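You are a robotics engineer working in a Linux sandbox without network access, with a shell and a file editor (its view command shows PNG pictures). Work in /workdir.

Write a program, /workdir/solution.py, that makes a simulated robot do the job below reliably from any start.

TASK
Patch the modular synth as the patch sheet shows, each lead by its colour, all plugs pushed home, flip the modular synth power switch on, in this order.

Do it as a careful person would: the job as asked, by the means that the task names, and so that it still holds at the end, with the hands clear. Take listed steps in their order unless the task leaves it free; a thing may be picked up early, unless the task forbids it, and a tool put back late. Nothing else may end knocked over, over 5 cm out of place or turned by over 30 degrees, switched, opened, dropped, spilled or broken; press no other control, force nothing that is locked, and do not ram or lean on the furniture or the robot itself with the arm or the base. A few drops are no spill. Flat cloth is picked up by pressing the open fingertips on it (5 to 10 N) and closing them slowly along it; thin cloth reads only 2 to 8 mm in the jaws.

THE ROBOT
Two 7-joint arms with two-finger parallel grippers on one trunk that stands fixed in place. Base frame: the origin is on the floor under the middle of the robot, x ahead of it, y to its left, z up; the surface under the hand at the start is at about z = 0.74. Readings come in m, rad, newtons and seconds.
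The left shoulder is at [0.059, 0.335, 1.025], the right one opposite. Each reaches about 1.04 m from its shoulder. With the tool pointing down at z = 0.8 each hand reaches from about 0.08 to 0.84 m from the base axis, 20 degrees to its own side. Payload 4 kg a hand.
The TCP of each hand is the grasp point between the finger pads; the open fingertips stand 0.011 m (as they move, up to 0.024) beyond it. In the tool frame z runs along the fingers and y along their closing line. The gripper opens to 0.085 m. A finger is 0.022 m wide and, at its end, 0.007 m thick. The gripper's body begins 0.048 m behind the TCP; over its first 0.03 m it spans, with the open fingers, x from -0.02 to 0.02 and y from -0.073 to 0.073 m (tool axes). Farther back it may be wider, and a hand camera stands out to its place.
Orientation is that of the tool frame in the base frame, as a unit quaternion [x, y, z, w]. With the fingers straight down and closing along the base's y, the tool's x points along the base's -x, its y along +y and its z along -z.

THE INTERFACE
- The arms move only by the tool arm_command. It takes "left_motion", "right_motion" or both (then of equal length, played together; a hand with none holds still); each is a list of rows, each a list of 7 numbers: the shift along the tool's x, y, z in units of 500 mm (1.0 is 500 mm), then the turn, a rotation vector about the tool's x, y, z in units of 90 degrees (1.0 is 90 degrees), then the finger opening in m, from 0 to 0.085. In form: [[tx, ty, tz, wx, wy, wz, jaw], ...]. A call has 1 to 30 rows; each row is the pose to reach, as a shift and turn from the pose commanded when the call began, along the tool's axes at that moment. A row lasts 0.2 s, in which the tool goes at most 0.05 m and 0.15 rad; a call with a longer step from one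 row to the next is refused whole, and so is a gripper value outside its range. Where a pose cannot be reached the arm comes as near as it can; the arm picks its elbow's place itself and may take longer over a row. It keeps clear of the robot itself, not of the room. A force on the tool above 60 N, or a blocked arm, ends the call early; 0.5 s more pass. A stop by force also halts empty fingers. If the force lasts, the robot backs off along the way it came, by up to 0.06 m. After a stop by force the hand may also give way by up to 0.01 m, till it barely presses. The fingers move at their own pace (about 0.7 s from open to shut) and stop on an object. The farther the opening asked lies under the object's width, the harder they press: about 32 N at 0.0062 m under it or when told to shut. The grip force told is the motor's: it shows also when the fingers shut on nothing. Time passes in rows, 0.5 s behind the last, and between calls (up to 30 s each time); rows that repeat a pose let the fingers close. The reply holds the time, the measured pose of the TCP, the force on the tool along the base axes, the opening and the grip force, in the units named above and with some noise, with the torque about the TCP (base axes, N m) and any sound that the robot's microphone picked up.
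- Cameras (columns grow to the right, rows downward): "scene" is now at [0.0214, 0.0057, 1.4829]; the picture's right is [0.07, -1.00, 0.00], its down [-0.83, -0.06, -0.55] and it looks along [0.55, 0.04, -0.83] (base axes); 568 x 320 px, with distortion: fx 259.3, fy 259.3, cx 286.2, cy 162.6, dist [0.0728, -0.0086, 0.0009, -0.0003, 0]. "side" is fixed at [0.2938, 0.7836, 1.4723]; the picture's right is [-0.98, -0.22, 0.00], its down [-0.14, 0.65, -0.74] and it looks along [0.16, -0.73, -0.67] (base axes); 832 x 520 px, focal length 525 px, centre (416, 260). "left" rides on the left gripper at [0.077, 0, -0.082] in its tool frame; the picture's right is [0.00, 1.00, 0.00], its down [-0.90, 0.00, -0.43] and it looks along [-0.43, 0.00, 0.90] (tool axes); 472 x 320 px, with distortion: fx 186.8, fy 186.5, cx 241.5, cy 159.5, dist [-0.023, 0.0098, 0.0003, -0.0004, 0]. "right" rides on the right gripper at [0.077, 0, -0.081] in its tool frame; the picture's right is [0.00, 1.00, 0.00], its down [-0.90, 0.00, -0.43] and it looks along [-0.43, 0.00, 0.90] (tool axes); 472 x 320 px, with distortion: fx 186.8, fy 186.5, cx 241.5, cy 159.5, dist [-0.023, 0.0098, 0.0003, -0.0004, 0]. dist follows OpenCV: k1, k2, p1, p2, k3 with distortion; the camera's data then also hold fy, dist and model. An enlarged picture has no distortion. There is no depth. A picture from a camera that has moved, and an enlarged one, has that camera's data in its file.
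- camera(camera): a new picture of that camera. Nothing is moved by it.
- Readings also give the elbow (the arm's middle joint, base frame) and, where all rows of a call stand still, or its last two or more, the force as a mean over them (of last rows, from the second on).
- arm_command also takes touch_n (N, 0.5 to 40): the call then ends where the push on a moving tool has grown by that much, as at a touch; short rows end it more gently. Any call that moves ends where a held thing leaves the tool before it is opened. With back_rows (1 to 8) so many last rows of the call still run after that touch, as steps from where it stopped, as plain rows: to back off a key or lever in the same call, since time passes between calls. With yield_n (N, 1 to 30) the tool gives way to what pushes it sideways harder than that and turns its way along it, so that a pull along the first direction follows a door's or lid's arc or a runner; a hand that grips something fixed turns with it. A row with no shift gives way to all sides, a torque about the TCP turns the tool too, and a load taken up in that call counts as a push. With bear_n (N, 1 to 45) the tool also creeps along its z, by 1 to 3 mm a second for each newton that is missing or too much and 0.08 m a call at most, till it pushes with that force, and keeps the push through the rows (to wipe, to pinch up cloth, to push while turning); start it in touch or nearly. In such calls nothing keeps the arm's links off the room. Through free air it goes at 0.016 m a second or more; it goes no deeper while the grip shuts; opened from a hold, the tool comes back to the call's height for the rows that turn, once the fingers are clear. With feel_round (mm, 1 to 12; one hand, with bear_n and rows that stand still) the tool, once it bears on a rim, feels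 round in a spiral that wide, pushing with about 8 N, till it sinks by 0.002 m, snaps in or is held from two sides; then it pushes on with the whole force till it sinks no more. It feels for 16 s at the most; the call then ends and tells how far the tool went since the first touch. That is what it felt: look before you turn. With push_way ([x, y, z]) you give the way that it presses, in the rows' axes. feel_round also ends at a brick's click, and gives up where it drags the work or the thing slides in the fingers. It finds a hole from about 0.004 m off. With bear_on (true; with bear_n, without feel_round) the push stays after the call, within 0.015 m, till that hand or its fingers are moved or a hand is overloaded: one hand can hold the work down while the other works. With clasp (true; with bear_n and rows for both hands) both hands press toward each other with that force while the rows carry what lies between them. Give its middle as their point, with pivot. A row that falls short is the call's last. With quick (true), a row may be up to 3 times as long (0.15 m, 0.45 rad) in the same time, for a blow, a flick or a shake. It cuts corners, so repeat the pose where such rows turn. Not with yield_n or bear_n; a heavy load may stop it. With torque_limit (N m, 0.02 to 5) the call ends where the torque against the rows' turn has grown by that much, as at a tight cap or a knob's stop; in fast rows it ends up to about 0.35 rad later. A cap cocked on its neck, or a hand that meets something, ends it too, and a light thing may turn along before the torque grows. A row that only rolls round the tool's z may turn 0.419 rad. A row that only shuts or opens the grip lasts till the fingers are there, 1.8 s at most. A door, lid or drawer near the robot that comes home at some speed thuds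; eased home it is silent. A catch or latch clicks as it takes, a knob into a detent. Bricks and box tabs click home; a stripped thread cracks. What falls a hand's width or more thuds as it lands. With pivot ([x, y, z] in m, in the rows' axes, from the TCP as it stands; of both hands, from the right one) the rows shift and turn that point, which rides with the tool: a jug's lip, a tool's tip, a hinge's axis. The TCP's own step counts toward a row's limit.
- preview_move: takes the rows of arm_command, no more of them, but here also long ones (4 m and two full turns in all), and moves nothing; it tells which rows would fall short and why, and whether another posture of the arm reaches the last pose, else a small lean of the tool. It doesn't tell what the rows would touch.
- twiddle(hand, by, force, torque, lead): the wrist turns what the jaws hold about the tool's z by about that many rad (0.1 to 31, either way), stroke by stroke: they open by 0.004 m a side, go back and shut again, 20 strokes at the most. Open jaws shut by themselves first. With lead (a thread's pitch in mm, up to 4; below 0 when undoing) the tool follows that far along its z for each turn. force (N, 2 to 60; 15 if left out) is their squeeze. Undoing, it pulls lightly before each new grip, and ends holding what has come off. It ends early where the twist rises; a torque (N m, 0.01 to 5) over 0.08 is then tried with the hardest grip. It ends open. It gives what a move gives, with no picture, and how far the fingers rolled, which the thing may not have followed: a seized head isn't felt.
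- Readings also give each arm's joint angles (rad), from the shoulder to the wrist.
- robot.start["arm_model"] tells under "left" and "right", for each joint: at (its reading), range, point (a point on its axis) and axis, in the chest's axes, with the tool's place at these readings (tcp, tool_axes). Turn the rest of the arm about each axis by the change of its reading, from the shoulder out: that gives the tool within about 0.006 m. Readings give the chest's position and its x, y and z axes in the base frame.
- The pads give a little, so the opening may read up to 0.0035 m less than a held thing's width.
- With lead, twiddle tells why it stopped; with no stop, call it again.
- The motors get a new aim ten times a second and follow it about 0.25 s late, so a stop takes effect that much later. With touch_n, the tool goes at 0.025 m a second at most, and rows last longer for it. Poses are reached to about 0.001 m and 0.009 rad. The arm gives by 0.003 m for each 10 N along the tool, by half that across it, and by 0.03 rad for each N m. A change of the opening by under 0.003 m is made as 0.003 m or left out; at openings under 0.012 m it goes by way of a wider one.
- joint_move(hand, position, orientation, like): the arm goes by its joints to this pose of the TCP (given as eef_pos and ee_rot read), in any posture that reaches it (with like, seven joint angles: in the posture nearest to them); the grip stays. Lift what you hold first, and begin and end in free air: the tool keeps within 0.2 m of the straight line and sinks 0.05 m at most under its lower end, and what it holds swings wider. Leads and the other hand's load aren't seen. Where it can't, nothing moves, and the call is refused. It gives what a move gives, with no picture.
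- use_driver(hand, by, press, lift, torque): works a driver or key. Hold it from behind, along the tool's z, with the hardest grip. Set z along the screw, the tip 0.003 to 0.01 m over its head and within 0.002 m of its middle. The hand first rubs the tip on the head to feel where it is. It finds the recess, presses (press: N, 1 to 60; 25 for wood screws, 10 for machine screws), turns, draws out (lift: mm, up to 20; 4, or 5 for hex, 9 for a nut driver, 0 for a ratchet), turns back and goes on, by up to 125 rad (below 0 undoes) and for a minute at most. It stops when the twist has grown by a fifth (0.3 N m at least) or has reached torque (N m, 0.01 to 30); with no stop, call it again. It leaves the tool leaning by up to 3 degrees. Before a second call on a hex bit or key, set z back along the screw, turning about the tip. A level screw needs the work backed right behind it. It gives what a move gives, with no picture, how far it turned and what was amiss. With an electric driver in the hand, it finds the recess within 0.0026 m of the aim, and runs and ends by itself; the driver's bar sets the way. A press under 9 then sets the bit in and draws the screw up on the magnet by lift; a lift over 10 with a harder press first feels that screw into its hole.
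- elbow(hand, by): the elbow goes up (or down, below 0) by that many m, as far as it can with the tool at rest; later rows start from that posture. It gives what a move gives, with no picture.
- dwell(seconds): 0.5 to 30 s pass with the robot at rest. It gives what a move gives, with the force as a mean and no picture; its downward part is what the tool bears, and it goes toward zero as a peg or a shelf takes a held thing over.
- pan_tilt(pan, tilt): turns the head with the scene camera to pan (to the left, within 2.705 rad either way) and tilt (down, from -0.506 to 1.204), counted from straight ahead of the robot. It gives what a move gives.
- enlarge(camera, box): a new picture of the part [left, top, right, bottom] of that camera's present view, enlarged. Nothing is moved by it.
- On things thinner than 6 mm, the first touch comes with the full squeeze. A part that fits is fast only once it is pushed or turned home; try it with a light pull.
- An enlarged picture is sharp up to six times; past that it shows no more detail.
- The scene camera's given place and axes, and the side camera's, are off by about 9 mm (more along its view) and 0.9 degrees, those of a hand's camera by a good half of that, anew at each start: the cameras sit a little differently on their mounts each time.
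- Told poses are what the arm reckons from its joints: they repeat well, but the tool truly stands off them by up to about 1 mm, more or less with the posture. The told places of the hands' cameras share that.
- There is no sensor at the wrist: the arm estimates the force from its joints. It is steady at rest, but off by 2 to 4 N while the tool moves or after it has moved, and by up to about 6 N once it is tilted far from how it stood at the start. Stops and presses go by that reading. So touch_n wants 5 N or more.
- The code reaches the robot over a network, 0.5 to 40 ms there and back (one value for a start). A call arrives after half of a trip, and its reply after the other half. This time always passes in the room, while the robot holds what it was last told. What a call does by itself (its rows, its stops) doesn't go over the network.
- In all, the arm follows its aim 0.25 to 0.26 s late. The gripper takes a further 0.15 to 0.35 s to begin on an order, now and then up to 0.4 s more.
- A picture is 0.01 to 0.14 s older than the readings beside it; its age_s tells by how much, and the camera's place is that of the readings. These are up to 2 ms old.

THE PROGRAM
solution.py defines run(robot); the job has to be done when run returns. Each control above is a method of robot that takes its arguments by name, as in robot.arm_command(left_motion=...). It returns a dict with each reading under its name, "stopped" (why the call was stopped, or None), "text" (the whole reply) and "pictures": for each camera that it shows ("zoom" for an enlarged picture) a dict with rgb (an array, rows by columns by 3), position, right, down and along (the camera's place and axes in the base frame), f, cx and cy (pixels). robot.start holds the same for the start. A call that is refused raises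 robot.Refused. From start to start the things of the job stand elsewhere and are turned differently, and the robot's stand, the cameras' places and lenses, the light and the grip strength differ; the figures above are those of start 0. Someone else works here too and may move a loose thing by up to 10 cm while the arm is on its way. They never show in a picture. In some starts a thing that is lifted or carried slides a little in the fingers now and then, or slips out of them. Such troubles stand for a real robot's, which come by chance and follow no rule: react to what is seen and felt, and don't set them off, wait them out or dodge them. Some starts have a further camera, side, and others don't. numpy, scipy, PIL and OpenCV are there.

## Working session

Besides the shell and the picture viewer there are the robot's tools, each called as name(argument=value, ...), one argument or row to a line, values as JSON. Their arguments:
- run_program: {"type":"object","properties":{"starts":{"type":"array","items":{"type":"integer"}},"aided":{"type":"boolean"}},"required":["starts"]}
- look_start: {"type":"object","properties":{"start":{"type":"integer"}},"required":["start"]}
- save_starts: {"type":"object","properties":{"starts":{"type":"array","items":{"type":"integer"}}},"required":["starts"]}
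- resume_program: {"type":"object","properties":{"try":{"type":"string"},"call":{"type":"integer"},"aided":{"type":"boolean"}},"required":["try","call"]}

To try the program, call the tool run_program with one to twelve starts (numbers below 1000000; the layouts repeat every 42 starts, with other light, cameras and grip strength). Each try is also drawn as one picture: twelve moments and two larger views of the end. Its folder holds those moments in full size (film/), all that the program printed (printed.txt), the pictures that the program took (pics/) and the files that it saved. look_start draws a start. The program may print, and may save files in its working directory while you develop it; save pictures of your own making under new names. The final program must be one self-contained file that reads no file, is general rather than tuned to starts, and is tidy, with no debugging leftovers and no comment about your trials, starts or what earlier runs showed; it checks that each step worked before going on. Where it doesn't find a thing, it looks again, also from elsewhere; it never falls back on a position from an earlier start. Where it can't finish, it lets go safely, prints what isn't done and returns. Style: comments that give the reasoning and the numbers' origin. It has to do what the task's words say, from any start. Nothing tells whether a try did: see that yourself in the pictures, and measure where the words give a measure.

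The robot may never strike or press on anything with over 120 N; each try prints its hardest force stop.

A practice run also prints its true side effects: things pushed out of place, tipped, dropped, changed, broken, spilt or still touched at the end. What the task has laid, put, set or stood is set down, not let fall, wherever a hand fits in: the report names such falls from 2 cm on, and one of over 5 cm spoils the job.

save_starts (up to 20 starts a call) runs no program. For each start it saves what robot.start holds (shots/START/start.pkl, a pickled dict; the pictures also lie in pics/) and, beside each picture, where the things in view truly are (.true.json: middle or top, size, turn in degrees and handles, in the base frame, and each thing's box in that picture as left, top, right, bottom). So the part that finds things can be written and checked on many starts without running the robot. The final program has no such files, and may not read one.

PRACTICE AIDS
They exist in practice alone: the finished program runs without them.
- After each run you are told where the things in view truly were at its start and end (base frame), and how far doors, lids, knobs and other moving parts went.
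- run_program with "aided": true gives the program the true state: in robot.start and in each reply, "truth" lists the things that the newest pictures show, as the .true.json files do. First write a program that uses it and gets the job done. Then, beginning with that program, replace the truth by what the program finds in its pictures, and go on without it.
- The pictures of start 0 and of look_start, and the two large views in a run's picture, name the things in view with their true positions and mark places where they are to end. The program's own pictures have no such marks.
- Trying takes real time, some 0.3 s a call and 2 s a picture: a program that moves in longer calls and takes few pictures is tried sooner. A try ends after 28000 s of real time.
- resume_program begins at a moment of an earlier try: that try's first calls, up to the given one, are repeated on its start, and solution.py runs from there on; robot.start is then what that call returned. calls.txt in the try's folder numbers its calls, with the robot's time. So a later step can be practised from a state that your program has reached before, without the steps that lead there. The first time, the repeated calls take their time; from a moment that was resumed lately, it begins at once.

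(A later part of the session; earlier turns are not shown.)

```bash
cd /workdir && cat src/40_hand.py src/50_view.py
```

```text
# ---------------------------------------------------------------- one hand

class Hand:
    """Moves one arm. Long moves go by joints, in postures planned here; short ones go straight."""

    def __init__(self, job, name):
        self.job, self.name, self.side = job, name, 1 if name == "left" else -1
        start = job.reading
        self.chain = Chain(start["arm_model"][name], np.array(start["chest position"]), np.array(start["chest axes"]))
        self.aim = self.pose
        self.jaw = min(self.gap, 0.085)
        self.other = None
        self.held = None        # the plug between the fingers, in tool axes

    def read(self, what):
        return self.job.reading[f"{self.name}_{what}"]

    @property
    def pose(self):
        return Pose(np.array(self.read("eef_pos")), Rotation.from_quat(self.read("ee_rot")).as_matrix())

    @property
    def q(self):
        return np.array(self.read("joint angles"))

    @property
    def gap(self):
        return self.read("finger_gap")

    @property
    def force(self):
        return np.array(self.read("ft_force"))

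    def outline(self):
        middles, radii = arm_outline(self.chain, self.q[None], self.gap)
        return middles[0], radii

    def room_round(self, q, loops=False, alone=False, skip=None):
        """Least room round the arm in each posture; the other arm counts as 12 mm stouter than it is."""
        middles, radii = arm_outline(self.chain, q, max(self.gap, JAW_NARROW))
        room = self.job.room.clearance(middles, radii, loops, skip)
        return room if alone else np.minimum(room, apart(middles, radii, *self.other.outline()) - 0.012)

    # -- straight moves

    def rows(self, pose, step, jaw):
        shift, turn = self.aim.R.T @ (pose.p - self.aim.p), turn_of(self.aim.R.T @ pose.R)
        n = min(26, int(max(norm(shift) / step, norm(turn) / 0.12)) + 1)
        return [[*(shift * k / n / 0.5).tolist(), *(turn * k / n / (np.pi / 2)).tolist(), float(jaw)] for k in range(1, n + 1)]

    def slide(self, pose, step=0.03, jaw=None, rest=0, **options):
        """Straight to the pose, then so many rows at rest. Tells whether it got there unstopped."""
        self.jaw = self.jaw if jaw is None else jaw
        rows = self.rows(pose, step, self.jaw)
        reply = self.job.call("arm_command", **{f"{self.name}_motion": rows + rows[-1:] * rest}, **options)
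        short = bool(reply["stopped"]) or "out of reach" in reply["text"]
        self.aim = self.pose if short else pose
        if self.jaw == 0:
            self.check_hold()
        return not short

    def nudge(self, by, **options):
        return self.slide(shifted(self.aim, by), **options)

    def grip(self, jaw):
        self.slide(self.aim, jaw=jaw, rest=2)

    # -- moves by joints

    def swing(self, q):
        """To the posture q, all joints together; in pieces, since the robot refuses wide swings."""
        begin = self.q
        pieces = int(abs(q - begin).max() / 1.3) + 1
        for k in range(1, pieces + 1):
            self.joint_step(begin + (q - begin) * k / pieces)

    def joint_step(self, q, halvings=2):
        p, rot = (a[0] for a in self.chain.forward(q[None])[:2])
        try:
            reply = self.job.call("joint_move", hand=self.name, position=p.tolist(),
                                  orientation=Rotation.from_matrix(rot).as_quat().tolist(), like=q.tolist())
        except self.job.robot.Refused as refusal:
            if not halvings:
                raise Trouble(f"the {self.name} arm's move was refused ({refusal})")
            self.joint_step((self.q + q) / 2, halvings - 1)
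            return self.joint_step(q, halvings - 1)
        self.aim = self.pose if reply["stopped"] else Pose(p, rot)
        if reply["stopped"] and norm(self.pose.p - p) > 0.01:
            raise Trouble(f"the {self.name} arm was stopped ({reply['stopped']})")

    def way_to(self, goal, loops=True):
        """Postures that lead the empty hand to the posture goal, over the things on the table."""
        begin = self.q
        ends = np.array([begin, goal])
        need = min(0.02, self.room_round(ends, loops=loops).min() - 0.003)
        floor = min(self.job.room.table + 0.17, arm_outline(self.chain, ends, self.gap)[0][..., 2].min() - 0.01)

        def clear(a, b):
            q = np.linspace(a, b, int(abs(b - a).max() / 0.06) + 3)
            middles = arm_outline(self.chain, q, self.gap)[0]
            # The rest of the bench holds things that are not modelled: stay high and near the work.
            return (middles[..., 2].min() > floor and abs(middles[..., 1]).max() < 0.9 and middles[..., 0].min() > -0.25
                    and self.room_round(q, loops=loops).min() > need)

        if clear(begin, goal):
            return [goal]
        random = np.random.default_rng(0)
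        for spread in np.repeat([0.15, 0.3, 0.5, 0.8], 40):
            for shares in ([0.5], [0.25, 0.75]):
                vias = [begin + share * (goal - begin) + random.normal(0, spread, 7) for share in shares]
                way = [begin, *vias, goal]
                if self.chain.margin(np.array(vias)).min() > JOINT_MARGIN and all(map(clear, way, way[1:])):
                    return way[1:]
        return None

    def plan(self, poses, from_here=False, alone_from=99, skip=None):
        """Postures for a run of poses, begun in the present posture or else in any: (cost, postures) or None.
        From the pose numbered alone_from on, the other arm is taken to have made way."""
        steps, marks = steps_through([self.pose] * from_here + poses)
        shared = marks[alone_from] if alone_from < len(marks) else len(steps)

        def free(q, k):
            return self.room_round(q, alone=k >= shared, skip=skip) > 0.002

        if from_here:
            return thread(self.chain, steps, free, self.q[None])
        first = self.chain.postures(steps[0])
        if not len(first):
            return None
        first = first[free(first, 0)]
        return thread(self.chain, steps, free, first, 0.25 * abs(first - self.q).max(-1) + strain(self.chain, first))

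    def best_plan(self, options, enough=3, **how):
        """Of options (cost, poses, ...), cheapest first, the best of the first few that can be done,
        as (cost, postures, option); None if none can."""
        plans = []
        for option in sorted(options, key=lambda option: option[0])[:40]:
            planned = self.plan(option[1], **how)
            if planned:
                plans.append((option[0] + planned[0], planned[1], option))
            if len(plans) == enough:
                break
        return min(plans, key=lambda plan: plan[0], default=None)

    def fly(self, posture, loops=True):
        """Empty-handed to the posture."""
        way = self.way_to(posture, loops)
        if not way:
            raise Trouble(f"the {self.name} hand has no clear way")
        for q in way:
            self.swing(q)

    def fly_to(self, poses):
        """Empty-handed to the first of these poses that can be reached."""
        planned = self.best_plan([(k, [pose]) for k, pose in enumerate(poses)], enough=1)
        if not planned:
            raise Trouble(f"the {self.name} hand cannot get there")
        self.fly(planned[1][0])

    def trace(self, postures):
        """Along planned postures (the first is the present one), leaving out those that lie on the way anyhow."""
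        p, rot = self.chain.forward(postures)[:2]

        def direct(i, j):
            way_p, way_rot = self.chain.forward(np.linspace(postures[i], postures[j], j - i + 1))[:2]
            return (abs(postures[j] - postures[i]).max() < 1.0 and norm(way_p - p[i:j + 1]).max() < 0.012
                    and (way_rot * rot[i:j + 1]).sum((1, 2)).min() > 2.98)

        i = 0
        while i < len(postures) - 1:
            i = max([i + 1] + [j for j in range(i + 2, len(postures)) if direct(i, j)])
            self.joint_step(postures[i])
            self.check_hold()
            self.other.check_hold()

    def check_hold(self):
        if self.held is not None and self.gap < 0.002:
            self.held = None
            raise Trouble(f"the plug slipped from the {self.name} hand")


# ---------------------------------------------------------------- pictures

class View:
    """A picture with its camera. mount is the error of that camera's told pose (shift and turn, own axes),
    white the colour that it gives to the white face plates."""

    def __init__(self, picture, camera, mount, white=(200, 200, 200)):
        self.rgb, self.camera, self.white = np.ascontiguousarray(picture["rgb"]), camera, np.array(white, np.float32)
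        self.masks = {}
        self.told = Pose(np.array(picture["position"], float),
                         orthonormal(np.array([picture["right"], picture["down"], picture["along"]]).T))
        self.f = np.array([picture["f"], picture.get("fy", picture["f"])])
        self.middle = np.array([picture["cx"], picture["cy"]]) - 0.5     # array indices count pixel middles
        self.dist = np.array(picture.get("dist", np.zeros(5)), float)
        self.size = np.array(self.rgb.shape[1::-1])
        self.remount(mount)

    def remount(self, mount):
        self.p, self.R = self.told.p + self.told.R @ mount[:3], self.told.R @ rotation(mount[3:])

    def depth(self, points):
        return (points - self.p) @ self.R[:, 2]

    def project(self, points):
        local = (np.asarray(points) - self.p) @ self.R
        x, y = np.moveaxis(np.clip(local[..., :2] / np.maximum(local[..., 2:], 1e-6), -2, 2), -1, 0)
        k1, k2, p1, p2, k3 = self.dist
        r = x * x + y * y
        g = 1 + r * (k1 + r * (k2 + r * k3))
        return self.middle + self.f * np.stack([x * g + 2 * p1 * x * y + p2 * (r + 2 * x * x),
                                                y * g + p1 * (r + 2 * y * y) + 2 * p2 * x * y], -1)

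    def ray(self, pixels):
        pixels = np.asarray(pixels, float)
        flat = ((pixels - self.middle) / self.f).reshape(-1, 1, 2)
        flat = cv2.undistortPoints(flat, np.eye(3), self.dist).reshape(pixels.shape)
        return unit(np.concatenate([flat, np.ones_like(flat[..., :1])], -1) @ self.R.T)

    def on_level(self, pixels, z):
        rays = self.ray(pixels)
        return self.p + rays * (z - self.p[2]) / rays[..., 2:]

    def shows(self, points, border=0):
        pixels = self.project(points)
        return ((pixels >= border) & (pixels <= self.size - 1 - border)).all(-1) & (self.depth(points) > 0.02)

    def sample(self, points, image=None):
        """The image's values at a 2-d array of points in the room; 0 outside the picture."""
        return lookup(self.rgb if image is None else image, self.project(points))

    def tints(self, rgb):
        """Red against green and yellow against blue, as logarithms: free of brightness and colour cast."""
        r, g, b = np.moveaxis(np.log((rgb + np.float32(5)) / (self.white + 5)), -1, 0)
        return np.stack([(r - g) / 2 ** 0.5, (r + g - 2 * b) / 6 ** 0.5], -1)

    def mask(self, colour):
        """From 0 to 1 for each pixel: is it nearer to this colour than to any other, to the backdrops and to grey?"""
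        if colour not in self.masks:
            tints = self.tints(cv2.GaussianBlur(self.rgb.astype(np.float32), (0, 0), 0.7))
            off = {name: tint_distance(tints, tint) for name, tint in {**COLOURS, **BACKDROPS}.items()}
            own = off.pop(colour)
            lead = np.minimum(np.min(list(off.values()), 0), norm(tints)) - own
            self.masks[colour] = (np.clip(0.5 + lead / 0.25, 0, 1) * np.clip(3 - own / 0.15, 0, 1)).astype(np.float32)
        return self.masks[colour]


def tint_distance(tints, tint):
    """Distance from a colour, which gloss may wash out and shade may deepen by a quarter."""
    tint = np.array(tint, np.float32)
    return norm(tints - np.clip(tints @ tint / (tint @ tint), 0.85, 1.25)[..., None] * tint)


def lookup(image, pixels, outside=0):
    pixels = pixels.astype(np.float32)
    return np.concatenate([cv2.remap(image, part[..., 0], part[..., 1], cv2.INTER_LINEAR, borderValue=outside)
                           for part in np.array_split(pixels, len(pixels) // 30000 + 1)])     # OpenCV's limit on rows


def falling_edges(image, pixels, normals, reach):
    """Along each normal, within reach pixels, the place where the image falls most steeply, and that slope."""
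    offsets = np.arange(-reach - 1, reach + 1.01, 0.25)
    tangents = normals[:, ::-1] * [1, -1]
    lines = pixels[:, None] + offsets[:, None] * normals[:, None]
    profile = np.mean([lookup(image, lines + k * tangents[:, None], np.nan) for k in (-1, 0, 1)], 0)
    slope = -4 * ndimage.gaussian_filter1d(profile, 3, axis=1, order=1, mode="nearest")
    slope[~np.isfinite(slope).all(1)] = 0
    row, best = np.arange(len(slope)), slope[:, 3:-3].argmax(1) + 3
    a, b, c = slope[row, best - 1], slope[row, best], slope[row, best + 1]
    found = offsets[best] + 0.125 * np.clip((a - c) / np.minimum(a - 2 * b + c, -1e-9), -1, 1)
    return pixels + found[:, None] * normals, np.where((b >= a) & (b >= c), b, 0)


def softened(misses, slack):
    """Misses for a least-squares fit in which those far beyond slack (false edges) hardly count."""
    return np.sign(misses) * slack * np.sqrt(np.log1p((misses / slack) ** 2))


def image_normals(view, points, tangents, outwards):
    pixels = view.project(points)
    along = unit(view.project(points + 0.001 * tangents) - pixels)
    normals = along[:, ::-1] * [1, -1]
    return pixels, normals * np.sign(((view.project(points + 0.001 * outwards) - pixels) * normals).sum(1))[:, None]


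# ---------------------------------------------------------------- the panel

def find_panel(view, near=None):
    """Rough place of the panel, from its stripes of three white and three dark plates; None if not in view.
    With near, only places within 50 mm and 8 degrees of that panel count."""
    step = 0.004
    grid = np.arange(-190, 190) * step
    bright = np.log(view.rgb.min(2) + np.float32(12))
    best, found = 0.55, None        # the white plates are over twice as bright as the dark ones
    for yaw in near.yaw + np.radians(np.arange(-8, 9, 2)) if near else np.radians(np.arange(-45, 46, 2.5)):
        trial = Panel((0.55, 0, TABLE_Z + PANEL_HEIGHT), yaw)
        points = trial.place(np.stack(np.broadcast_arrays(grid, grid[90:-90, None], 0), -1))
        patch = cv2.blur(view.sample(points, bright), (11, 12))
        at = {(c, j): np.roll(patch, (-j, -round((c - 2) * PITCH / step)), (0, 1)) for c in range(6) for j in (-28, -14, 0, 14, 28)}
        score = sum(np.min([at[c, j] for c in (0, 2, 4)], 0) - np.max([at[c, j] for c in (1, 3, 5)], 0) for j in (-14, 0, 14)) / 3
        score += 0.05 * sum(at[c, j] - at[c, 2 * j] for c in (0, 2, 4) for j in (-14, 14))
        for u in (-2 * PITCH, 3 * PITCH):
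            score[~view.shows(points + u * trial.axes[0], 4)] = 0
        if near:
            score[norm(points - near.origin) > 0.05] = 0
        if score.max() > best:
            best, found = score.max(), Panel(points[np.unravel_index(score.argmax(), score.shape)], yaw)
    return found


def plate_rims():
    """Points on the rims of the white plates and the way out of the plate there, in panel axes."""
    rims = [((c * PITCH + s * PLATE[0], t * PLATE[1], 0), (s, 0, 0))
            for c in (-2, 0, 2) for s in (-1, 1) for t in np.linspace(-0.88, 0.88, 23)]
    rims += [((c * PITCH + t * PLATE[0], s * PLATE[1], 0), (0, s, 0))
             for c in (-2, 0, 2) for s in (-1, 1) for t in np.linspace(-0.75, 0.75, 9)]
    return np.array(rims).transpose(1, 0, 2)


def seen_rims(view, panel, reach):
    """The plates' rims as the view shows them, sought within reach (m): their points, pixels and normals."""
    local, outwards = plate_rims()
    keep = view.shows(panel.place(local), 3)
    local, outwards = local[keep], outwards[keep] @ panel.axes
    if not len(local):
        return local, np.zeros((0, 2)), np.zeros((0, 2))
    points = panel.place(local)
    pixels, normals = image_normals(view, points, np.cross(outwards, UP), outwards)
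    reach = max(2.0, reach * view.f[0] / np.median(view.depth(points)))
    pixels, slope = falling_edges(view.rgb.min(2).astype(np.float32), pixels, normals, reach)
    keep = slope > max(4, 0.3 * np.percentile(slope, 80))
    return local[keep], pixels[keep], normals[keep]


def fit_panel(views, panel, mounts, reaches, panel_play=0.03, mount_play=0.012):
    """Fit the panel to the rims in the views, and with it the errors of the cameras named in mounts; the plays
    (m) say how far each may be off. Gives the panel, the mounts and the share of rim points that agree."""
    names = list(mounts)
    first = x = np.concatenate([panel.origin, [panel.yaw], *(mounts[name] for name in names)])
    play = np.r_[panel_play * np.array([1, 1, 0.3, 5]), np.tile(mount_play * np.repeat([1, 1.7], 3), len(names))]

    def unpack(x):
        fitted = dict(zip(names, x[4:].reshape(-1, 6)))
        for view in views:
            if view.camera in fitted:
                view.remount(fitted[view.camera])
        return Panel(x[:3], x[3]), fitted

    def rim_misses(x):
        trial = unpack(x)[0]
        return np.concatenate([((view.project(trial.place(local)) - pixels) * normals).sum(1)
                               for view, (local, pixels, normals) in zip(views, seen)])

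    for reach in reaches:
        seen = [seen_rims(view, unpack(x)[0], reach) for view in views]
        x = least_squares(lambda x: np.r_[softened(rim_misses(x), max(0.6, reach * 200)), (x - first) / play],
                          x, x_scale=0.001, max_nfev=25).x
    panel, fitted = unpack(x)
    in_view = sum(view.shows(panel.place(plate_rims()[0]), 3).sum() for view in views)
    return panel, fitted, (abs(rim_misses(x)) < 1).sum() / max(in_view, 40)
```

```bash
cd /workdir && cat src/55_sheet.py src/60_plug.py src/70_eyes.py src/72_survey.py
```

```text
# ---------------------------------------------------------------- the patch sheet

def sheet_axes(yaw, lean=SHEET_LEAN):
    """Along the sheet, up its face and out of its face."""
    along, up = level(yaw - np.pi / 2), np.cos(lean) * UP + np.sin(lean) * level(yaw)
    return np.array([along, up, np.cross(along, up)])


def on_sheet(across, up):
    """Sheet coordinates of shares of its width and height."""
    return np.stack(np.broadcast_arrays((np.asarray(across) - 0.5) * SHEET[0], np.asarray(up) * SHEET[1], 0.0), -1)


def sheet_rims(count):
    shares = np.linspace(0.06, 0.94, count)
    rims = [on_sheet(0, shares), on_sheet(1, shares), on_sheet(shares, 0), on_sheet(shares, 1)]
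    return np.concatenate(rims), np.repeat([(-1, 0, 0), (1, 0, 0), (0, -1, 0), (0, 1, 0)], count, 0)


def find_sheet(view, room):
    """Rough place of the sheet: a pale oblong of its size that stands on the table and faces the robot."""
    pale = np.log(cv2.dilate(view.rgb.min(2), np.ones((2, 2), np.uint8)) + np.float32(12))
    pale = cv2.GaussianBlur(pale, (0, 0), 1.0)
    local, outwards = sheet_rims(7)
    u, v = np.meshgrid(np.arange(-0.45, 0.55, 0.012), np.arange(0.1, 0.55, 0.012))
    feet = room.panel.place(np.c_[u.ravel(), v.ravel(), np.full(u.size, -PANEL_HEIGHT)])
    best, found = -np.inf, None
    for yaw in room.panel.yaw + np.radians(np.arange(-32, 33, 4)):
        axes = sheet_axes(yaw)
        inside, outside = (view.sample(feet[:, None] + (local + d * outwards) @ axes, pale) for d in (-0.01, 0.014))
        score = (np.clip(inside - outside, -0.3, 0.5) + 0.3 * inside).mean(1)
        if score.max() > best:
            best, found = score.max(), (feet[score.argmax()], axes)
    return found


def fit_sheet(view, sheet):
    """Fit the sheet's place, yaw and lean to its rims."""
    local, outwards = sheet_rims(20)
    pale = view.rgb.min(2).astype(np.float32)
    first = x = np.r_[sheet[0], np.arctan2(sheet[1][0, 0], -sheet[1][0, 1]), SHEET_LEAN]

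    def misses(x):
        rims = ((view.project(x[:3] + local @ sheet_axes(*x[3:])) - pixels) * normals).sum(1)
        return np.r_[softened(rims[slope > 2], max(1.0, reach * 200)), (x - first) / [0.05, 0.05, 0.01, 0.2, 0.05]]

    for reach in (0.02, 0.008, 0.003):
        axes = sheet_axes(*x[3:])
        points = x[:3] + local @ axes
        pixels, normals = image_normals(view, points, np.cross(outwards @ axes, axes[2]), outwards @ axes)
        pixels, slope = falling_edges(pale, pixels, normals, max(2.0, reach * view.f[0] / view.depth(x[:3])))
        x = least_squares(misses, x, x_scale=0.001, max_nfev=25).x
    return x[:3], sheet_axes(*x[3:])


def read_sheet(view, sheet):
    """{colour: its two jacks}, from the coloured discs (7 mm in radius) on the drawing's jacks.
    None unless each jack is plainly blank or coloured, and each colour turns up twice."""
    ring = np.array([0.0035 * level(a) for a in np.arange(8) * np.pi / 4] + [np.zeros(3)])
    jacks = [(c, r) for c in range(6) for r in range(3)]
    points = sheet[0] + np.array([on_sheet(SHEET_COLUMNS[c], SHEET_ROWS[r]) + ring for c, r in jacks]) @ sheet[1]
    if not view.shows(points).all():
        return None
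    patch = {}
    for jack, tints in zip(jacks, view.tints(view.sample(points))):
        tint = np.median(tints, 0)
        if norm(tint) > 0.2:
            # Print is paler than the leads' plastic, so the hue alone decides.
            colour = max(COLOURS, key=lambda name: unit(COLOURS[name]) @ unit(tint))
            if np.median(norm(tints - tint)) > 0.12 or unit(COLOURS[colour]) @ unit(tint) < 0.95:
                return None
            patch.setdefault(colour, []).append(jack)
    return patch if patch and all(len(pair) == 2 for pair in patch.values()) else None


# ---------------------------------------------------------------- plugs

class Plug(namedtuple("Plug", "foot axis")):
    """A plug's foot and the way its pin points."""

    def at(self, along):
        return self.foot + along * self.axis

    def to_room(self, pose):
        return Plug(pose.p + pose.R @ self.foot, pose.R @ self.axis)

    def to_tool(self, pose):
        return Plug((self.foot - pose.p) @ pose.R, self.axis @ pose.R)

    def surroundings(self, margin):
        return lattice(self.at(-BODY / 2), (margin,) * 3, margin)


# Spots round a plug as (along, aside, weight), in mm: its colour fills the body and runs on into the cable,
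# but lies neither beside the body nor round the pin.
PLUG_SPOTS = np.array([(t, s, 1 / 12) for t in (-3, -11, -19, -27) for s in (-3.3, 0, 3.3)]
                      + [(t, s, -1 / 8) for t in (-3, -11, -19, -27) for s in (-9, 9)]
                      + [(t, s, -0.1) for t in (5, 11) for s in (-3.5, 0, 3.5)]
                      + [(-34, 0, 0.1), (-40, 0, 0.1), (-41, -6.5, -0.1), (-41, 6.5, -0.1)])


def plug_scores(view, colour, middles, axes):
    """How well plugs with these middles (n) and axes (m) match the picture: (n, m), near 1 for a clear plug."""
    feet = middles[:, None] + axes * BODY / 2
    aside = unit(np.cross(axes, feet - view.p))
    # Over a plug's length the lens is as good as linear.
    pixels = view.project(feet)
    along, aside = ((view.project(feet + 0.01 * way) - pixels) / 10 for way in (-axes, aside))
    spots = pixels[:, :, None] - PLUG_SPOTS[:, :1] * along[:, :, None] + PLUG_SPOTS[:, 1:2] * aside[:, :, None]
    return (lookup(view.mask(colour), spots.reshape(-1, len(PLUG_SPOTS), 2)) @ PLUG_SPOTS[:, 2]).reshape(feet.shape[:2])


def seek_plugs(views, colour, middles, axes, count=1):
    """The best few (score, plug) among these middles and axes; scores are means over the views that show the place."""
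    shown = np.array([view.shows(middles) for view in views])
    hits = np.array([view.sample(middles[:, None], view.mask(colour))[:, 0] for view in views])
    weight = 1 / np.maximum(shown.sum(0), 1)
    keep = np.argsort(-hits.sum(0) * weight, kind="stable")[:6000]
    keep = keep[(hits.sum(0) * weight)[keep] > 0.3]
    if not len(keep):
        return []
    middles = middles[keep]
    scores = sum(plug_scores(view, colour, middles, axes) * seen[keep, None] for view, seen in zip(views, shown))
    scores *= weight[keep, None]
    best, found = scores.max(1), []
    while len(found) < count and best.max() > 0:
        i = best.argmax()
        axis = axes[scores[i].argmax()]
        found.append((best[i], Plug(middles[i] + axis * BODY / 2, axis)))
        best = np.where(norm(middles - middles[i]) < 0.025, 0, best)
    return found


def plug_rims(view, plug):
    """Points on the plug's outline as this camera sees it, and the way out of the outline there."""
    sight = unit(plug.foot - view.p)
    aside = unit(np.cross(plug.axis, sight))
    over = np.cross(plug.axis, aside) * (-1 if plug.axis @ sight < 0 else 1)
    sides = [(t, PLUG_RADIUS) for t in np.linspace(-0.003, 0.004 - BODY, 12)]
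    sides += [(-BODY - share * RELIEF, 0.0038 - share * 0.0013) for share in (0.3, 0.55, 0.8)] + [(-BODY - RELIEF - 0.002, 0.002)]
    rims = [(plug.at(t) + side * r * aside, side * aside) for t, r in sides for side in (-1, 1)]
    rims += [(plug.foot + side * s * aside + np.sqrt(0.005 ** 2 - s * s) * over, plug.axis)
             for s in (0.0024, 0.0029, 0.0034, 0.0039) for side in (-1, 1)]
    return np.array(rims).transpose(1, 0, 2)


def fit_plug(views, colour, plug, known=lambda plug: []):
    """Fit the plug to its outline in the views; known gives further misses, in units of their tolerance.
    Gives the plug, the number of outline points that agree in each view, and how unsure its tip is (m)."""
    first = plug
    across = frame(plug.axis, np.array([0.3, 0.5, 0.8]))[:, :2]
    x = np.zeros(5)

    def unpack(x):
        return Plug(first.foot + x[:3], unit(first.axis + across @ x[3:] / BODY))

    def rim_misses(x):
        # In units of what an edge is good for: 0.2 mm and half a pixel.
        return [(((view.project(plug_rims(view, unpack(x))[0]) - pixels) * normals).sum(1) / (0.5 + 0.0002 * scale))[keep]
                for view, (pixels, normals, scale, keep) in zip(views, seen)]

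    def misses(x):
        return np.r_[softened(np.concatenate(rim_misses(x)), slack), known(unpack(x)), x / 0.02]

    for reach, slack in ((0.004, 5.0), (0.0025, 2.5), (0.0012, 1.0)):
        seen = []
        for view in views:
            points, outwards = plug_rims(view, unpack(x))
            scale = view.f[0] / view.depth(points).mean()
            pixels, normals = image_normals(view, points, np.cross(outwards, unit(points - view.p)), outwards)
            pixels, slope = falling_edges(view.mask(colour), pixels, normals, max(2.0, reach * scale))
            seen.append((pixels, normals, scale, slope > 0.05))
        fit = least_squares(misses, x, x_scale=0.001, max_nfev=12)
        x = fit.x
    to_tip = np.c_[np.eye(3), across * PIN / BODY]
    # Errors along one edge go together, so the points count as about a ninth as many.
    unsure = 3 * np.sqrt(np.linalg.eigvalsh(to_tip @ np.linalg.inv(fit.jac.T @ fit.jac) @ to_tip.T).max())
    return unpack(x), [int((abs(miss) < 2).sum()) for miss in rim_misses(x)], unsure


def flat_axes(step=10):
    return np.array([level(a) for a in np.radians(np.arange(0, 360, step))])


def lattice(middle, half, step):
    """Points of a regular grid round the middle."""
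    spans = [np.arange(-round(h / step), round(h / step) + 1) * step for h in half]
    return middle + np.stack(np.meshgrid(*spans), -1).reshape(-1, 3)


def axes_round(axis, widest):
    """Directions about 12 degrees apart within that many degrees of the axis."""
    k = np.arange(300) + 0.5
    z, turn = 1 - k / 150, k * np.pi * (3 - 5 ** 0.5)
    ball = np.c_[np.sqrt(1 - z * z) * np.cos(turn), np.sqrt(1 - z * z) * np.sin(turn), z]
    return ball[z > np.cos(np.radians(widest))] @ frame(axis, np.array([0.3, 0.5, 0.8])).T


# ---------------------------------------------------------------- looking

class Eyes:
    """The three cameras that every start has, with what has been learnt of their errors."""

    def __init__(self, job):
        self.job = job
        self.mounts = {name: np.zeros(6) for name in ("scene", "left", "right")}
        self.whites = {name: (200, 200, 200) for name in self.mounts}
        self.lenses = {name: View(job.robot.start["pictures"][name], name, np.zeros(6)) for name in self.mounts}
        self.on_tool = {name: Pose((self.lenses[name].p - hand.pose.p) @ hand.pose.R, hand.pose.R.T @ self.lenses[name].R)
                        for name, hand in job.hands.items()}

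    def view(self, picture, camera):
        return View(picture, camera, self.mounts[camera], self.whites[camera])

    def look(self, camera):
        self.lenses[camera] = self.view(self.job.robot.camera(camera=camera)["pictures"][camera], camera)
        return self.lenses[camera]

    def lens(self, camera, pose=None):
        """The camera's geometry (no new picture) with its hand at the pose, or as it stands."""
        lens = copy.copy(self.lenses[camera])
        if camera in self.on_tool:
            pose, seat = pose or self.job.hands[camera].pose, self.on_tool[camera]
            lens.told = Pose(pose.p + pose.R @ seat.p, pose.R @ seat.R)
        lens.remount(self.mounts[camera])
        return lens

    def zoom(self, camera, points):
        """An enlarged picture that takes in the points, at most six times, as no more detail comes beyond that."""
        lens = self.lens(camera)
        pixels = np.clip(lens.project(points), 0, lens.size)
        half = np.clip((np.ptp(pixels, axis=0) / 2 / lens.size).max(), 1 / 12, 0.5) * lens.size
        middle = np.clip((pixels.max(0) + pixels.min(0)) / 2, half, lens.size - half)
        box = np.round(np.r_[middle - half, middle + half]).astype(int).tolist()
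        return self.view(self.job.robot.enlarge(camera=camera, box=box)["pictures"]["zoom"], camera)

    def facing(self, hand, target, axes, distance):
        """The tool's pose, with these axes, from which its camera looks straight at the target."""
        seat = self.on_tool[hand.name]
        return Pose(target - axes @ (seat.p + distance * seat.R[:, 2]), axes)

    def turn_head(self, target):
        towards = target - self.lenses["scene"].p
        self.job.call("pan_tilt", pan=float(np.arctan2(towards[1], towards[0])),
                      tilt=float(np.arctan2(-towards[2], norm(towards[:2]))))
        return self.look("scene")

    def learn_whites(self, views, panel):
        points = panel.place([[(c * PITCH + u, v, 0) for u in (-0.022, 0.022) for v in np.linspace(-0.07, 0.07, 15)]
                              for c in (-2, 0, 2)])
        for camera in {view.camera for view in views}:
            colours = [view.sample(points)[view.shows(points, 2)] for view in views if view.camera == camera]
            self.whites[camera] = np.median(np.concatenate(colours), 0)


# ---------------------------------------------------------------- the survey

class Survey:
    """Finds the synth and the sheet, calibrates the cameras on the panel and reads the sheet."""

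    def __init__(self, job):
        self.job, self.eyes, self.room = job, job.eyes, job.room

    def panel_corners(self):
        return self.room.panel.place(lattice(np.zeros(3), (0.17, 0.1, 0), 0.01))

    def find_synth(self):
        """Roughly, with the head's camera; if it is not in sight, the head looks round the table."""
        view = self.eyes.look("scene")
        for y in (0, 0.35, -0.35, None):
            panel = find_panel(view)
            if panel:
                self.room.panel = panel
                break
            if y is None:
                raise Trouble("the synth is not to be seen")
            view = self.eyes.turn_head(np.array([0.55, y, TABLE_Z]))
        # Aimed a little behind the panel, the head has the leads and the sheet in view too.
        self.room.sheet = find_sheet(self.eyes.turn_head(panel.place([0.05, 0.06, 0])), self.room)

    def calibrate(self):
        """The cameras sit some 6 mm and half a degree off their told places, and a jack forgives under 2 mm.
        Views of the panel from differently turned hands tell each camera's error from the panel's own place."""
        views = []
        for hand in self.job.hands.values():
            taken = 0
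            for u, heading, tilt, distance in ((0.0, -10, -15, 0.26), (-0.08, 45, -5, 0.23), (-0.05, -60, 15, 0.21),
                                               (-0.06, -90, 30, 0.21), (0.0, -35, -10, 0.22), (-0.05, 20, 15, 0.22)):
                axes = attitude(np.radians(heading) * hand.side, np.radians(tilt))
                try:
                    hand.fly_to([self.eyes.facing(hand, self.room.panel.place([u * hand.side, 0, 0]), axes, distance)])
                except Trouble:
                    continue
                views.append(self.eyes.look(hand.name))
                if len(views) == 1:
                    self.room.panel = find_panel(views[0], self.room.panel) or self.room.panel
                taken += 1
                if taken == 4:
                    break
            self.job.park(hand)
        hands = {name: np.zeros(6) for name in self.job.hands}
        panel, mounts, agreed = fit_panel(views, self.room.panel, hands, (0.018, 0.012, 0.008, 0.004, 0.002))
        # The head's camera may be 30 mm off at the panel: begin from where it sees the stripes itself.
        scene = self.eyes.zoom("scene", self.panel_corners())
        views.append(scene)
        scene.remount(np.zeros(6))
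        offset = panel.origin - (find_panel(self.eyes.lenses["scene"], panel) or panel).origin
        head = fit_panel([scene], panel, {"scene": np.r_[offset @ scene.R, 0, 0, 0]}, (0.02, 0.008, 0.004, 0.002), 1e-5)
        log("calibrated", panel.origin, panel.yaw, agreed, head[2], {k: v * 1e3 for k, v in {**mounts, **head[1]}.items()})
        if min(agreed, head[2]) < 0.6:
            return False
        self.room.panel = panel
        self.eyes.mounts.update(mounts, **head[1])
        self.eyes.learn_whites(views, panel)
        return True

    def follow_synth(self):
        """Look whether the synth still stands where it stood, and find it anew if not."""
        view = self.eyes.zoom("scene", self.panel_corners())
        panel, _, agreed = fit_panel([view], self.room.panel, {}, (0.005, 0.002), 0.002)
        if agreed < 0.4:
            panel = find_panel(self.eyes.look("scene"))
            if not panel:
                return
            panel.origin[2] = self.room.panel.origin[2]
            view = self.eyes.zoom("scene", panel.place(self.room.panel.local(self.panel_corners())))
            panel, _, agreed = fit_panel([view], panel, {}, (0.012, 0.005, 0.002), 0.005)
        log("synth", panel.origin - self.room.panel.origin, agreed)
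        if agreed >= 0.4 and norm(panel.place([0.1, 0, 0])[:2] - self.room.panel.place([0.1, 0, 0])[:2]) > 0.002:
            panel.origin = view.on_level(view.project(panel.origin), self.room.panel.origin[2])
            self.room.panel = panel

    def read_patch(self):
        """With the head's camera, and failing that with a hand's from near by."""
        for hand in (None, None, *self.job.hands.values()):
            self.room.sheet = find_sheet(self.eyes.look("scene"), self.room)
            foot, axes = self.room.sheet
            if hand:
                tool = attitude(np.arctan2(-axes[2, 1], -axes[2, 0]), np.radians(25))
                hand.fly_to([self.eyes.facing(hand, foot + 0.14 * axes[1], tool, d) for d in (0.36, 0.32, 0.4)])
            view = self.eyes.zoom(hand.name if hand else "scene", foot + on_sheet([-0.08, 1.08], [[-0.08], [1.08]]).reshape(-1, 3) @ axes)
            sheet = fit_sheet(view, self.room.sheet)
            patch = read_sheet(view, sheet)
            if hand:
                self.job.park(hand)
            if patch:
                self.room.sheet = sheet
                return patch
        raise Trouble("the patch sheet could not be read")
```

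```bash
cd /workdir && cat src/75_grips.py src/80_lead.py
```

```text
# ---------------------------------------------------------------- grips

PAD = 0.011                     # half a finger's width
GRIP_ANGLE = np.radians(40)     # between tool and plug: with less the palm meets the cable, with more the camera the panel
JAW_NARROW = 0.022              # leaves 5 mm each side of a plug, and room for its neighbours


def grip_of(angle, depth, flipped=False):
    """A plug in tool axes, at that angle to the fingers, its pin on the camera's side unless flipped. The pads
    reach past its axis by depth and leave 8 mm of the body bare, so that they stay off the panel when it is home."""
    side, tip = -1 if flipped else 1, fingertip(2 * PLUG_RADIUS)
    sin, cos = np.sin(angle), np.cos(angle)
    axis, ahead = np.array([side * sin, 0, cos]), np.array([-side * cos, 0, sin])
    return Plug((tip * cos + PAD * sin + 0.008) * axis + (tip * sin + PAD * cos - depth) * ahead, axis)


def pose_for(plug, grip, ahead):
    """The tool's pose in which the grip is that plug, with the fingers coming at it along ahead."""
    axes = frame(plug.axis, ahead) @ frame(grip.axis, UP).T
    return Pose(plug.foot - axes @ grip.foot, axes)


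def fit_to_insert(grip):
    """Whether a plug held so can be pushed home, with camera and fingertips off the panel."""
    bare = (grip.foot - [PAD, 0, fingertip(2 * PLUG_RADIUS)]) @ grip.axis
    return 22 < np.degrees(np.arctan2(grip.axis[0], grip.axis[2])) < 48 and 0.003 < bare < 0.016


def hand_room(room, poses, gap, skip=None):
    """Least room round the hand alone at each of the poses."""
    return room.clearance(*hand_outline(np.array([p.p for p in poses]), np.array([p.R for p in poses]), gap), skip=skip)


def in_turns(hands, courses):
    """Shares two hands' courses out in turns, so that they keep apart and the lead between them stays slack.
    Gives [(hand, postures)] with the fewest turns, or None."""
    (middles_a, radii_a), (middles_b, radii_b) = (arm_outline(h.chain, q, h.gap) for h, q in zip(hands, courses))
    room = np.array([apart(middles_b, radii_b, middles, radii_a) for middles in middles_a])
    ends = []
    for hand, q in zip(hands, courses):
        p, rot = hand.chain.forward(q)[:2]
        ends.append(p + rot @ hand.held.at(-BODY))
    span = ends[0][:, None] - ends[1]
    # A level span needs 70 mm of the cable for its two bends, a hanging one has only one bend.
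    slack = np.maximum(CABLE - 0.07 + 0.15 * abs(span[..., 2]), norm(span[0, 0]) + 0.002) - norm(span)
    fine = (room > min(0.012, room[0, 0] - 0.002)) & (slack > 0)
    ways, queue = {(0, 0): []}, [(0, 0)]
    for here in queue:
        for k in (0, 1):
            there = list(here)
            while there[k] + 1 < fine.shape[k]:
                there[k] += 1
                if not fine[tuple(there)]:
                    break
                if tuple(there) not in ways:
                    ways[tuple(there)] = ways[here] + [(hands[k], courses[k][here[k]:there[k] + 1])]
                    queue.append(tuple(there))
    return ways.get((fine.shape[0] - 1, fine.shape[1] - 1))


# ---------------------------------------------------------------- one lead

HOVER = PIN + 0.012     # height of a plug's foot over the jack while it is lined up
HANG = 0.4              # of the held plug over the panel, so that the other one dangles above the plugged leads


class Lead:
    """Brings one lead into its two jacks. One hand lifts it by a plug, the other catches the plug that then
    dangles, and each plugs its end in: a plug let go over the panel would land where no hand can take it."""

    def __init__(self, job, colour, jacks):
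        self.job, self.eyes, self.room, self.colour = job, job.eyes, job.room, colour
        self.jacks = dict(zip(job.hands.values(), sorted(jacks)))   # the left hand serves the left jack

    def heading(self, hand, degrees):
        """A level direction, so many degrees from straight onto the panel, coming from the hand's own side."""
        return level(self.room.panel.yaw - hand.side * np.radians(degrees))

    # -- seeing it

    def lying(self, view, near, half, count=1):
        """Plugs that lie flat on the table, as (score, plug)."""
        z = self.room.table + PLUG_RADIUS
        found = seek_plugs([view], self.colour, lattice(np.r_[near[:2], z], (*half, 0), 0.0025), flat_axes(), count)
        return [(score, fit_plug([view], self.colour, plug, lambda p: [(p.foot[2] - z) / 0.0003, p.axis[2] / 0.02])[0])
                for score, plug in found if score > 0.85]

    def in_air(self, cameras, near, half, axes, step=0.004):
        """The best plug in a box, from enlarged pictures of those cameras that look at it; None if there is none."""
        box = lattice(near, np.add(half, 0.03), 0.01)
        views = [self.eyes.zoom(camera, box) for camera in cameras if self.eyes.lens(camera).shows(near, 10)]
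        found = seek_plugs(views, self.colour, lattice(near, half, step), axes) if len(views) > 1 else []
        if not found or found[0][0] < 0.55:
            log("in_air none", len(views), found)
            return None
        plug, agree, unsure = fit_plug(views, self.colour, found[0][1])
        log("in_air", found[0][0], plug.foot, plug.axis, agree, unsure)
        shot(views, plug)  #DEV
        return plug if sorted(agree)[-2] >= 8 else None

    def in_hand(self, hand, views):
        """Measure the held plug. It lies in the plane between the pads, but may have slid or turned in it."""
        pose = hand.pose
        middles = pose.p + lattice(np.array([0, 0, 0.022]), (0.026, 0.002, 0.026), 0.002) @ pose.R.T
        found = seek_plugs(views, self.colour, middles, flat_axes(6)[:, [0, 2, 1]] @ pose.R.T)
        if not found:
            return None

        def between_pads(plug):
            return [plug.to_tool(pose).at(-BODY / 2)[1] / 0.0015, plug.to_tool(pose).axis[1] / 0.02]

        plug, agree, unsure = fit_plug(views, self.colour, found[0][1], between_pads)
        grip = plug.to_tool(pose)
        log("in_hand", hand.name, found[0][0], grip.foot * 1e3, np.degrees(np.arctan2(grip.axis[0], grip.axis[2])), grip.axis[1], agree, unsure * 1e3, hand.gap)
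        shot(views, plug)  #DEV
        return plug if unsure < 0.002 else None

    def check_grip(self, hand):
        around = hand.held.to_room(hand.pose).surroundings(0.035)
        plug = self.in_hand(hand, [self.eyes.zoom(camera, around) for camera in (hand.name, "scene")])
        if plug:
            hand.held = plug.to_tool(hand.pose)

    # -- taking it up

    def hang_poses(self, hand, grip, degrees, start):
        """Up from start till the lead hangs free, then across to over its jacks, as far as the arms reach at that
        height. The tool leans 30 degrees, so the cable leaves the plug towards the other hand and hangs there."""
        ahead, lean = self.heading(hand, degrees), np.arccos(grip.axis[2]) - np.radians(30)
        over = np.mean([self.room.panel.jack(jack) for jack in self.jacks.values()], 0) - 0.06 * ahead
        poses = []
        for (x, y, _), farthest in ((start, 0.6), (over, 0.53)):
            foot = np.array([min(x, farthest), np.clip(y, -0.45, 0.45), self.room.panel.origin[2] + HANG])
            plug = Plug(foot, -np.cos(lean) * UP - np.sin(lean) * ahead)
            poses.append(pose_for(plug, grip, np.cos(lean) * ahead - np.sin(lean) * UP))
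        return poses

    def pick_options(self, hand, plug):
        options = []
        for degrees, flipped in ((40, False), (65, False), (90, False), (90, True), (65, True)):
            grip = grip_of(np.radians(degrees), PLUG_RADIUS - 0.001, flipped)
            pose = pose_for(plug, grip, -UP)
            room = hand_room(self.room, [pose], JAW_NARROW)[0]
            cost = 4 * (degrees != 40) + flipped + 100 * max(0, 0.012 - room) + 4 * max(0, -hand.side * plug.foot[1])
            poses = [shifted(pose, 0.09 * UP), pose, shifted(pose, 0.06 * UP), *self.hang_poses(hand, grip, 55, plug.foot)]
            if room > 0.002:
                options.append((cost, poses, hand, plug, grip))
        return options

    def pick(self):
        plans = [hand.best_plan([option for plug in self.job.plugs[self.colour] for option in self.pick_options(hand, plug)],
                                alone_from=0) for hand in self.jacks]
        if not any(plans):
            raise Trouble("no hand can get at the lead")
        cost, postures, (_, poses, hand, plug, grip) = min(filter(None, plans), key=lambda plan: plan[0])
        log("pick", hand.name, cost, plug, grip.axis)
        self.job.park(hand.other)
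        hand.grip(JAW_NARROW)
        hand.fly(postures[0])
        for height in (0.03, 0.012):
            found = self.lying(self.eyes.zoom(hand.name, plug.surroundings(0.05)), plug.at(-BODY / 2), (0.025, 0.025))
            log("lying", [(s, p.foot - plug.foot, p.axis) for s, p in found])
            if not found or found[0][1].axis @ plug.axis < 0.95:
                raise Trouble("the plug is not where it was")
            plug = found[0][1]
            hand.slide(shifted(pose_for(plug, grip, -UP), height * UP))
        hand.nudge(-0.017 * UP, touch_n=5)
        log("touch", hand.pose.p - pose_for(plug, grip, -UP).p, self.job.reading["stopped"], hand.force)
        hand.nudge(0.0015 * UP)
        hand.grip(0)
        log("gap", hand.gap, hand.read("finger_force"))
        if not 0.0095 < hand.gap < 0.0135:
            raise Trouble("the fingers missed the plug")
        hand.held = grip
        hand.nudge(0.06 * UP, step=0.015)

    def hang(self, hand):
        options = [(abs(degrees - 55) / 30, self.hang_poses(hand, hand.held, degrees, hand.pose.p)) for degrees in (55, 75, 35, 15, 95)]
        planned = hand.best_plan(options, 2, from_here=True)
        if not planned:
            raise Trouble("the lead cannot be held up")
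        hand.trace(planned[1])

    def settled(self, cameras, near, half, step):
        """The dangling plug, once two looks find it in the same place; its swing dies in about 5 s."""
        plug = None
        for _ in range(6):
            before, plug = plug, self.in_air(cameras, near, half, axes_round(-UP, 40), step)
            if plug and before and norm(plug.foot - before.foot) < 0.0025:
                return plug
            self.job.call("dwell", seconds=0.6 if plug and not before else 2.0)
        raise Trouble("the dangling plug is not to be seen at rest")

    def catch(self, hand):
        holder = hand.other
        end = holder.held.to_room(holder.pose)
        near = end.at(-BODY) + 0.055 * unit(holder.pose.R[:, 2] * [1, 1, 0]) - 0.26 * UP
        self.job.call("dwell", seconds=3.5)
        plug = self.in_air(["scene", holder.name, hand.name], near, (0.09, 0.09, 0.06), axes_round(-UP, 40))
        if not plug:
            raise Trouble("the dangling plug is not to be seen")
        log("dangles", plug.at(-BODY / 2) - near)
        grip, options = grip_of(GRIP_ANGLE, 0.015), []
        for degrees, (cost, onward, _) in itertools.product((75, 55, 95, 30), self.insertions(hand, grip)[:3]):
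            ahead = self.heading(hand, degrees)
            pose = pose_for(plug, grip, ahead)
            options.append((cost + abs(degrees - 75) / 30, [shifted(pose, -0.07 * pose.R[:, 2]), pose, *onward], ahead))
        planned = hand.best_plan(options, alone_from=2)
        if not planned:
            raise Trouble("the dangling plug cannot be reached")
        ahead = planned[2][2]
        log("catch", hand.name, planned[0], ahead)
        self.room.dangling = plug.at(PIN)
        try:
            hand.fly(planned[1][0])
        finally:
            self.room.dangling = None
        hand.grip(0.036)
        pose = pose_for(self.settled(["scene", hand.name], plug.at(-BODY / 2), (0.03,) * 3, 0.003), grip, ahead)
        hand.slide(shifted(pose, -0.04 * pose.R[:, 2]))
        hand.slide(pose, step=0.015)
        hand.grip(0)
        log("gap", hand.gap, hand.read("finger_force"))
        if not 0.0095 < hand.gap < 0.0135:
            raise Trouble("the fingers missed the dangling plug")
        hand.held = grip

    # -- plugging it in

    def insertions(self, hand, grip):
        """Options (cost, poses) to bring the held plug over the hand's jack, the clearest of other leads first."""
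        panel, jack = self.room.panel, self.jacks[hand]
        options = []
        for degrees in range(-30, 91, 15):
            ahead = self.heading(hand, degrees)
            home = pose_for(Plug(panel.jack(jack), -UP), grip, ahead)
            if hand_room(self.room, [home], 2 * PLUG_RADIUS)[0] < -0.002:
                continue
            # A plugged lead stands up from its plug for some 90 mm before it bends over.
            middles, radii = hand_outline(home.p[None], home.R[None], JAW_NARROW)
            cables = [(post_distance(middles, panel.jack(other), 0.11, 0.003) - radii).min() for other in self.room.plugged]
            cost = abs(degrees - 60) / 45 + sum(60 * max(0, 0.025 - room) for room in cables)
            hover = shifted(home, HOVER * UP)
            options.append((cost, [shifted(hover, 0.12 * UP - 0.03 * ahead), hover, home], ahead))
        return sorted(options, key=lambda option: option[0])

    def watch_posts(self, hand, worker_ahead):
        """Options (cost, poses) for the hand to look across the other's work, low, from in front of the case."""
        panel = self.room.panel
        jack = panel.jack(self.jacks[hand.other])
        target, u = jack + 0.02 * UP, panel.local(jack)[0]
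        options = []
        for aside, v, w, degrees in itertools.product((0.1, 0.13, 0.16), (-0.105, -0.135), (0.09, 0.125), (90, 70)):
            ahead = self.heading(hand, degrees)
            pose = Pose(panel.place([u - hand.side * aside, v, w]), attitude(np.arctan2(ahead[1], ahead[0]), GRIP_ANGLE))
            lens = self.eyes.lens(hand.name, pose)
            sight, line = unit((target - lens.p) * [1, 1, 0]), np.linspace(lens.p, target, 40)
            hidden = sum(post_distance(line, panel.jack(other), 0.06, 0.007).min() < 0.004 for other in self.room.plugged)
            cost = (3 * hidden + 3 * (sight @ ahead > np.cos(np.radians(13))) + 4 * (sight @ worker_ahead) ** 2
                    + 10 * norm(target - lens.p) + 10 * w)
            options.append((cost, [shifted(pose, (0.19 - w) * UP), pose]))
        return options

    def bring_both(self):
        """One plug to over its jack, the other hand to where it can watch. Gives the first hand."""
        for hand in sorted(self.jacks, key=lambda hand: self.jacks[hand][1]):
            for cost, poses, ahead in self.insertions(hand, hand.held)[:4]:
                if not hand.plan(poses, from_here=True, alone_from=0):
                    continue
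                course = hand.plan(poses[:2], from_here=True, alone_from=0)[1]
                for _, post in sorted(self.watch_posts(hand.other, ahead), key=lambda option: option[0])[:10]:
                    watch = hand.other.plan(post, from_here=True, alone_from=0)
                    turns = watch and in_turns((hand, hand.other), (course, watch[1]))
                    if turns:
                        log("bring", hand.name, cost, ahead, self.room.panel.local(post[-1].p), [(h.name, len(q)) for h, q in turns])
                        for mover, postures in turns:
                            mover.trace(postures)
                        return hand
        raise Trouble("the hands cannot bring the lead to its jacks")

    def bring_second(self, hand):
        options = self.insertions(hand, hand.held)
        planned = hand.best_plan(options, from_here=True, alone_from=0)
        if not planned:
            raise Trouble("the second plug cannot be brought to its jack")
        _, poses, ahead = planned[2]
        course = hand.plan(poses[:2], from_here=True, alone_from=0)[1]
        watch = hand.other.best_plan([(cost, post[1:]) for cost, post in self.watch_posts(hand.other, ahead)], from_here=True)
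        log("second", hand.name, planned[0], ahead, watch and self.room.panel.local(watch[2][1][-1].p))
        if watch:
            hand.other.trace(watch[1])
        else:
            self.job.park(hand.other)
        hand.trace(course)

    def at_jack(self, hand, mounts):
        """The held plug as both hands' cameras show it. Their poses are set right on the panel itself,
        so that the arms' own errors of about 1 mm drop out."""
        around = hand.held.to_room(hand.pose).surroundings(0.03)
        views = []
        for camera in self.job.hands:
            if self.eyes.lens(camera).shows(around.mean(0), 10):
                if camera not in mounts:
                    _, fitted, agreed = fit_panel([self.eyes.look(camera)], self.room.panel, {camera: self.eyes.mounts[camera]},
                                                  (0.004, 0.002), 1e-6, 0.002)
                    log("registered", camera, (fitted[camera] - self.eyes.mounts[camera]) * 1e3, agreed)
                    mounts[camera] = fitted[camera] if agreed > 0.3 else self.eyes.mounts[camera]
                views.append(self.eyes.zoom(camera, around))
                views[-1].remount(mounts[camera])
        plug = self.in_hand(hand, views)
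        if plug:
            hand.held = plug.to_tool(hand.pose)
        return hand.held.to_room(hand.pose)

    def insert(self, hand):
        jack, mounts = self.room.panel.jack(self.jacks[hand]), {}
        for attempt in range(4):
            for _ in range(3):
                plug = self.at_jack(hand, mounts)
                goal = pose_for(Plug(jack + (PIN + 0.005) * UP, -UP), hand.held, hand.pose.R[:, 2])
                off = norm((plug.at(PIN) - jack)[:2]) + 0.03 * norm(plug.axis[:2])
                log("align", (plug.at(PIN) - jack) * 1e3, plug.axis)
                hand.slide(Pose(goal.p + hand.aim.p - hand.pose.p, goal.R @ hand.pose.R.T @ hand.aim.R), step=0.01)
                if off < 0.002:
                    break
            top = hand.pose.p
            hand.nudge(-0.011 * UP, touch_n=7)
            log("enter", (hand.pose.p - top) * 1e3, self.job.reading["stopped"], hand.force)
            plug = self.at_jack(hand, mounts)
            log("entered", (plug.foot - jack) * 1e3, plug.axis)
            if plug.foot[2] - jack[2] < PIN - 0.0022:
                break
            hand.nudge(0.009 * UP)
        else:
            raise Trouble("the pin does not find the jack")
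        for _ in range(12):
            hand.nudge(-0.003 * UP, step=0.0015, rest=2)
            text = self.job.reading["text"]
            log("push", (hand.pose.p - top) * 1e3, hand.force, hand.gap, hand.read("finger_force"), text[text.find("heard"):][:30] if "heard" in text else "")
            if "snap" in text or hand.pose.p[2] < top[2] - 0.024:
                break
        plug = self.at_jack(hand, mounts)
        log("pushed", (plug.foot - jack) * 1e3, plug.axis)
        hand.aim = hand.pose
        hand.nudge(0 * UP)
        hand.grip(JAW_NARROW)
        hand.held = None
        self.room.plugged[self.jacks[hand]] = self.colour
        hand.nudge(-0.07 * hand.aim.R[:, 2], step=0.02)

    def step(self):
        hands = list(self.jacks)
        holding = [hand for hand in hands if hand.held is not None]
        to_go = [hand for hand in hands if self.jacks[hand] not in self.room.plugged]
        if len(to_go) == 1:
            self.bring_second(to_go[0])
            checkpoint(self.job, "insert2")  #DEV
            self.insert(to_go[0])
        elif not holding:
            self.pick()
        elif len(holding) == 1:
            self.hang(holding[0])
            self.catch(holding[0].other)
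        else:
            for hand in hands:
                self.check_grip(hand)
            first = self.bring_both()
            checkpoint(self.job, "insert1")  #DEV
            self.insert(first)

    def patch(self):
        while not all(jack in self.room.plugged for jack in self.jacks.values()):
            checkpoint(self.job, self.colour)  #DEV
            self.step()
        for hand in self.jacks:
            self.job.withdraw(hand)
```

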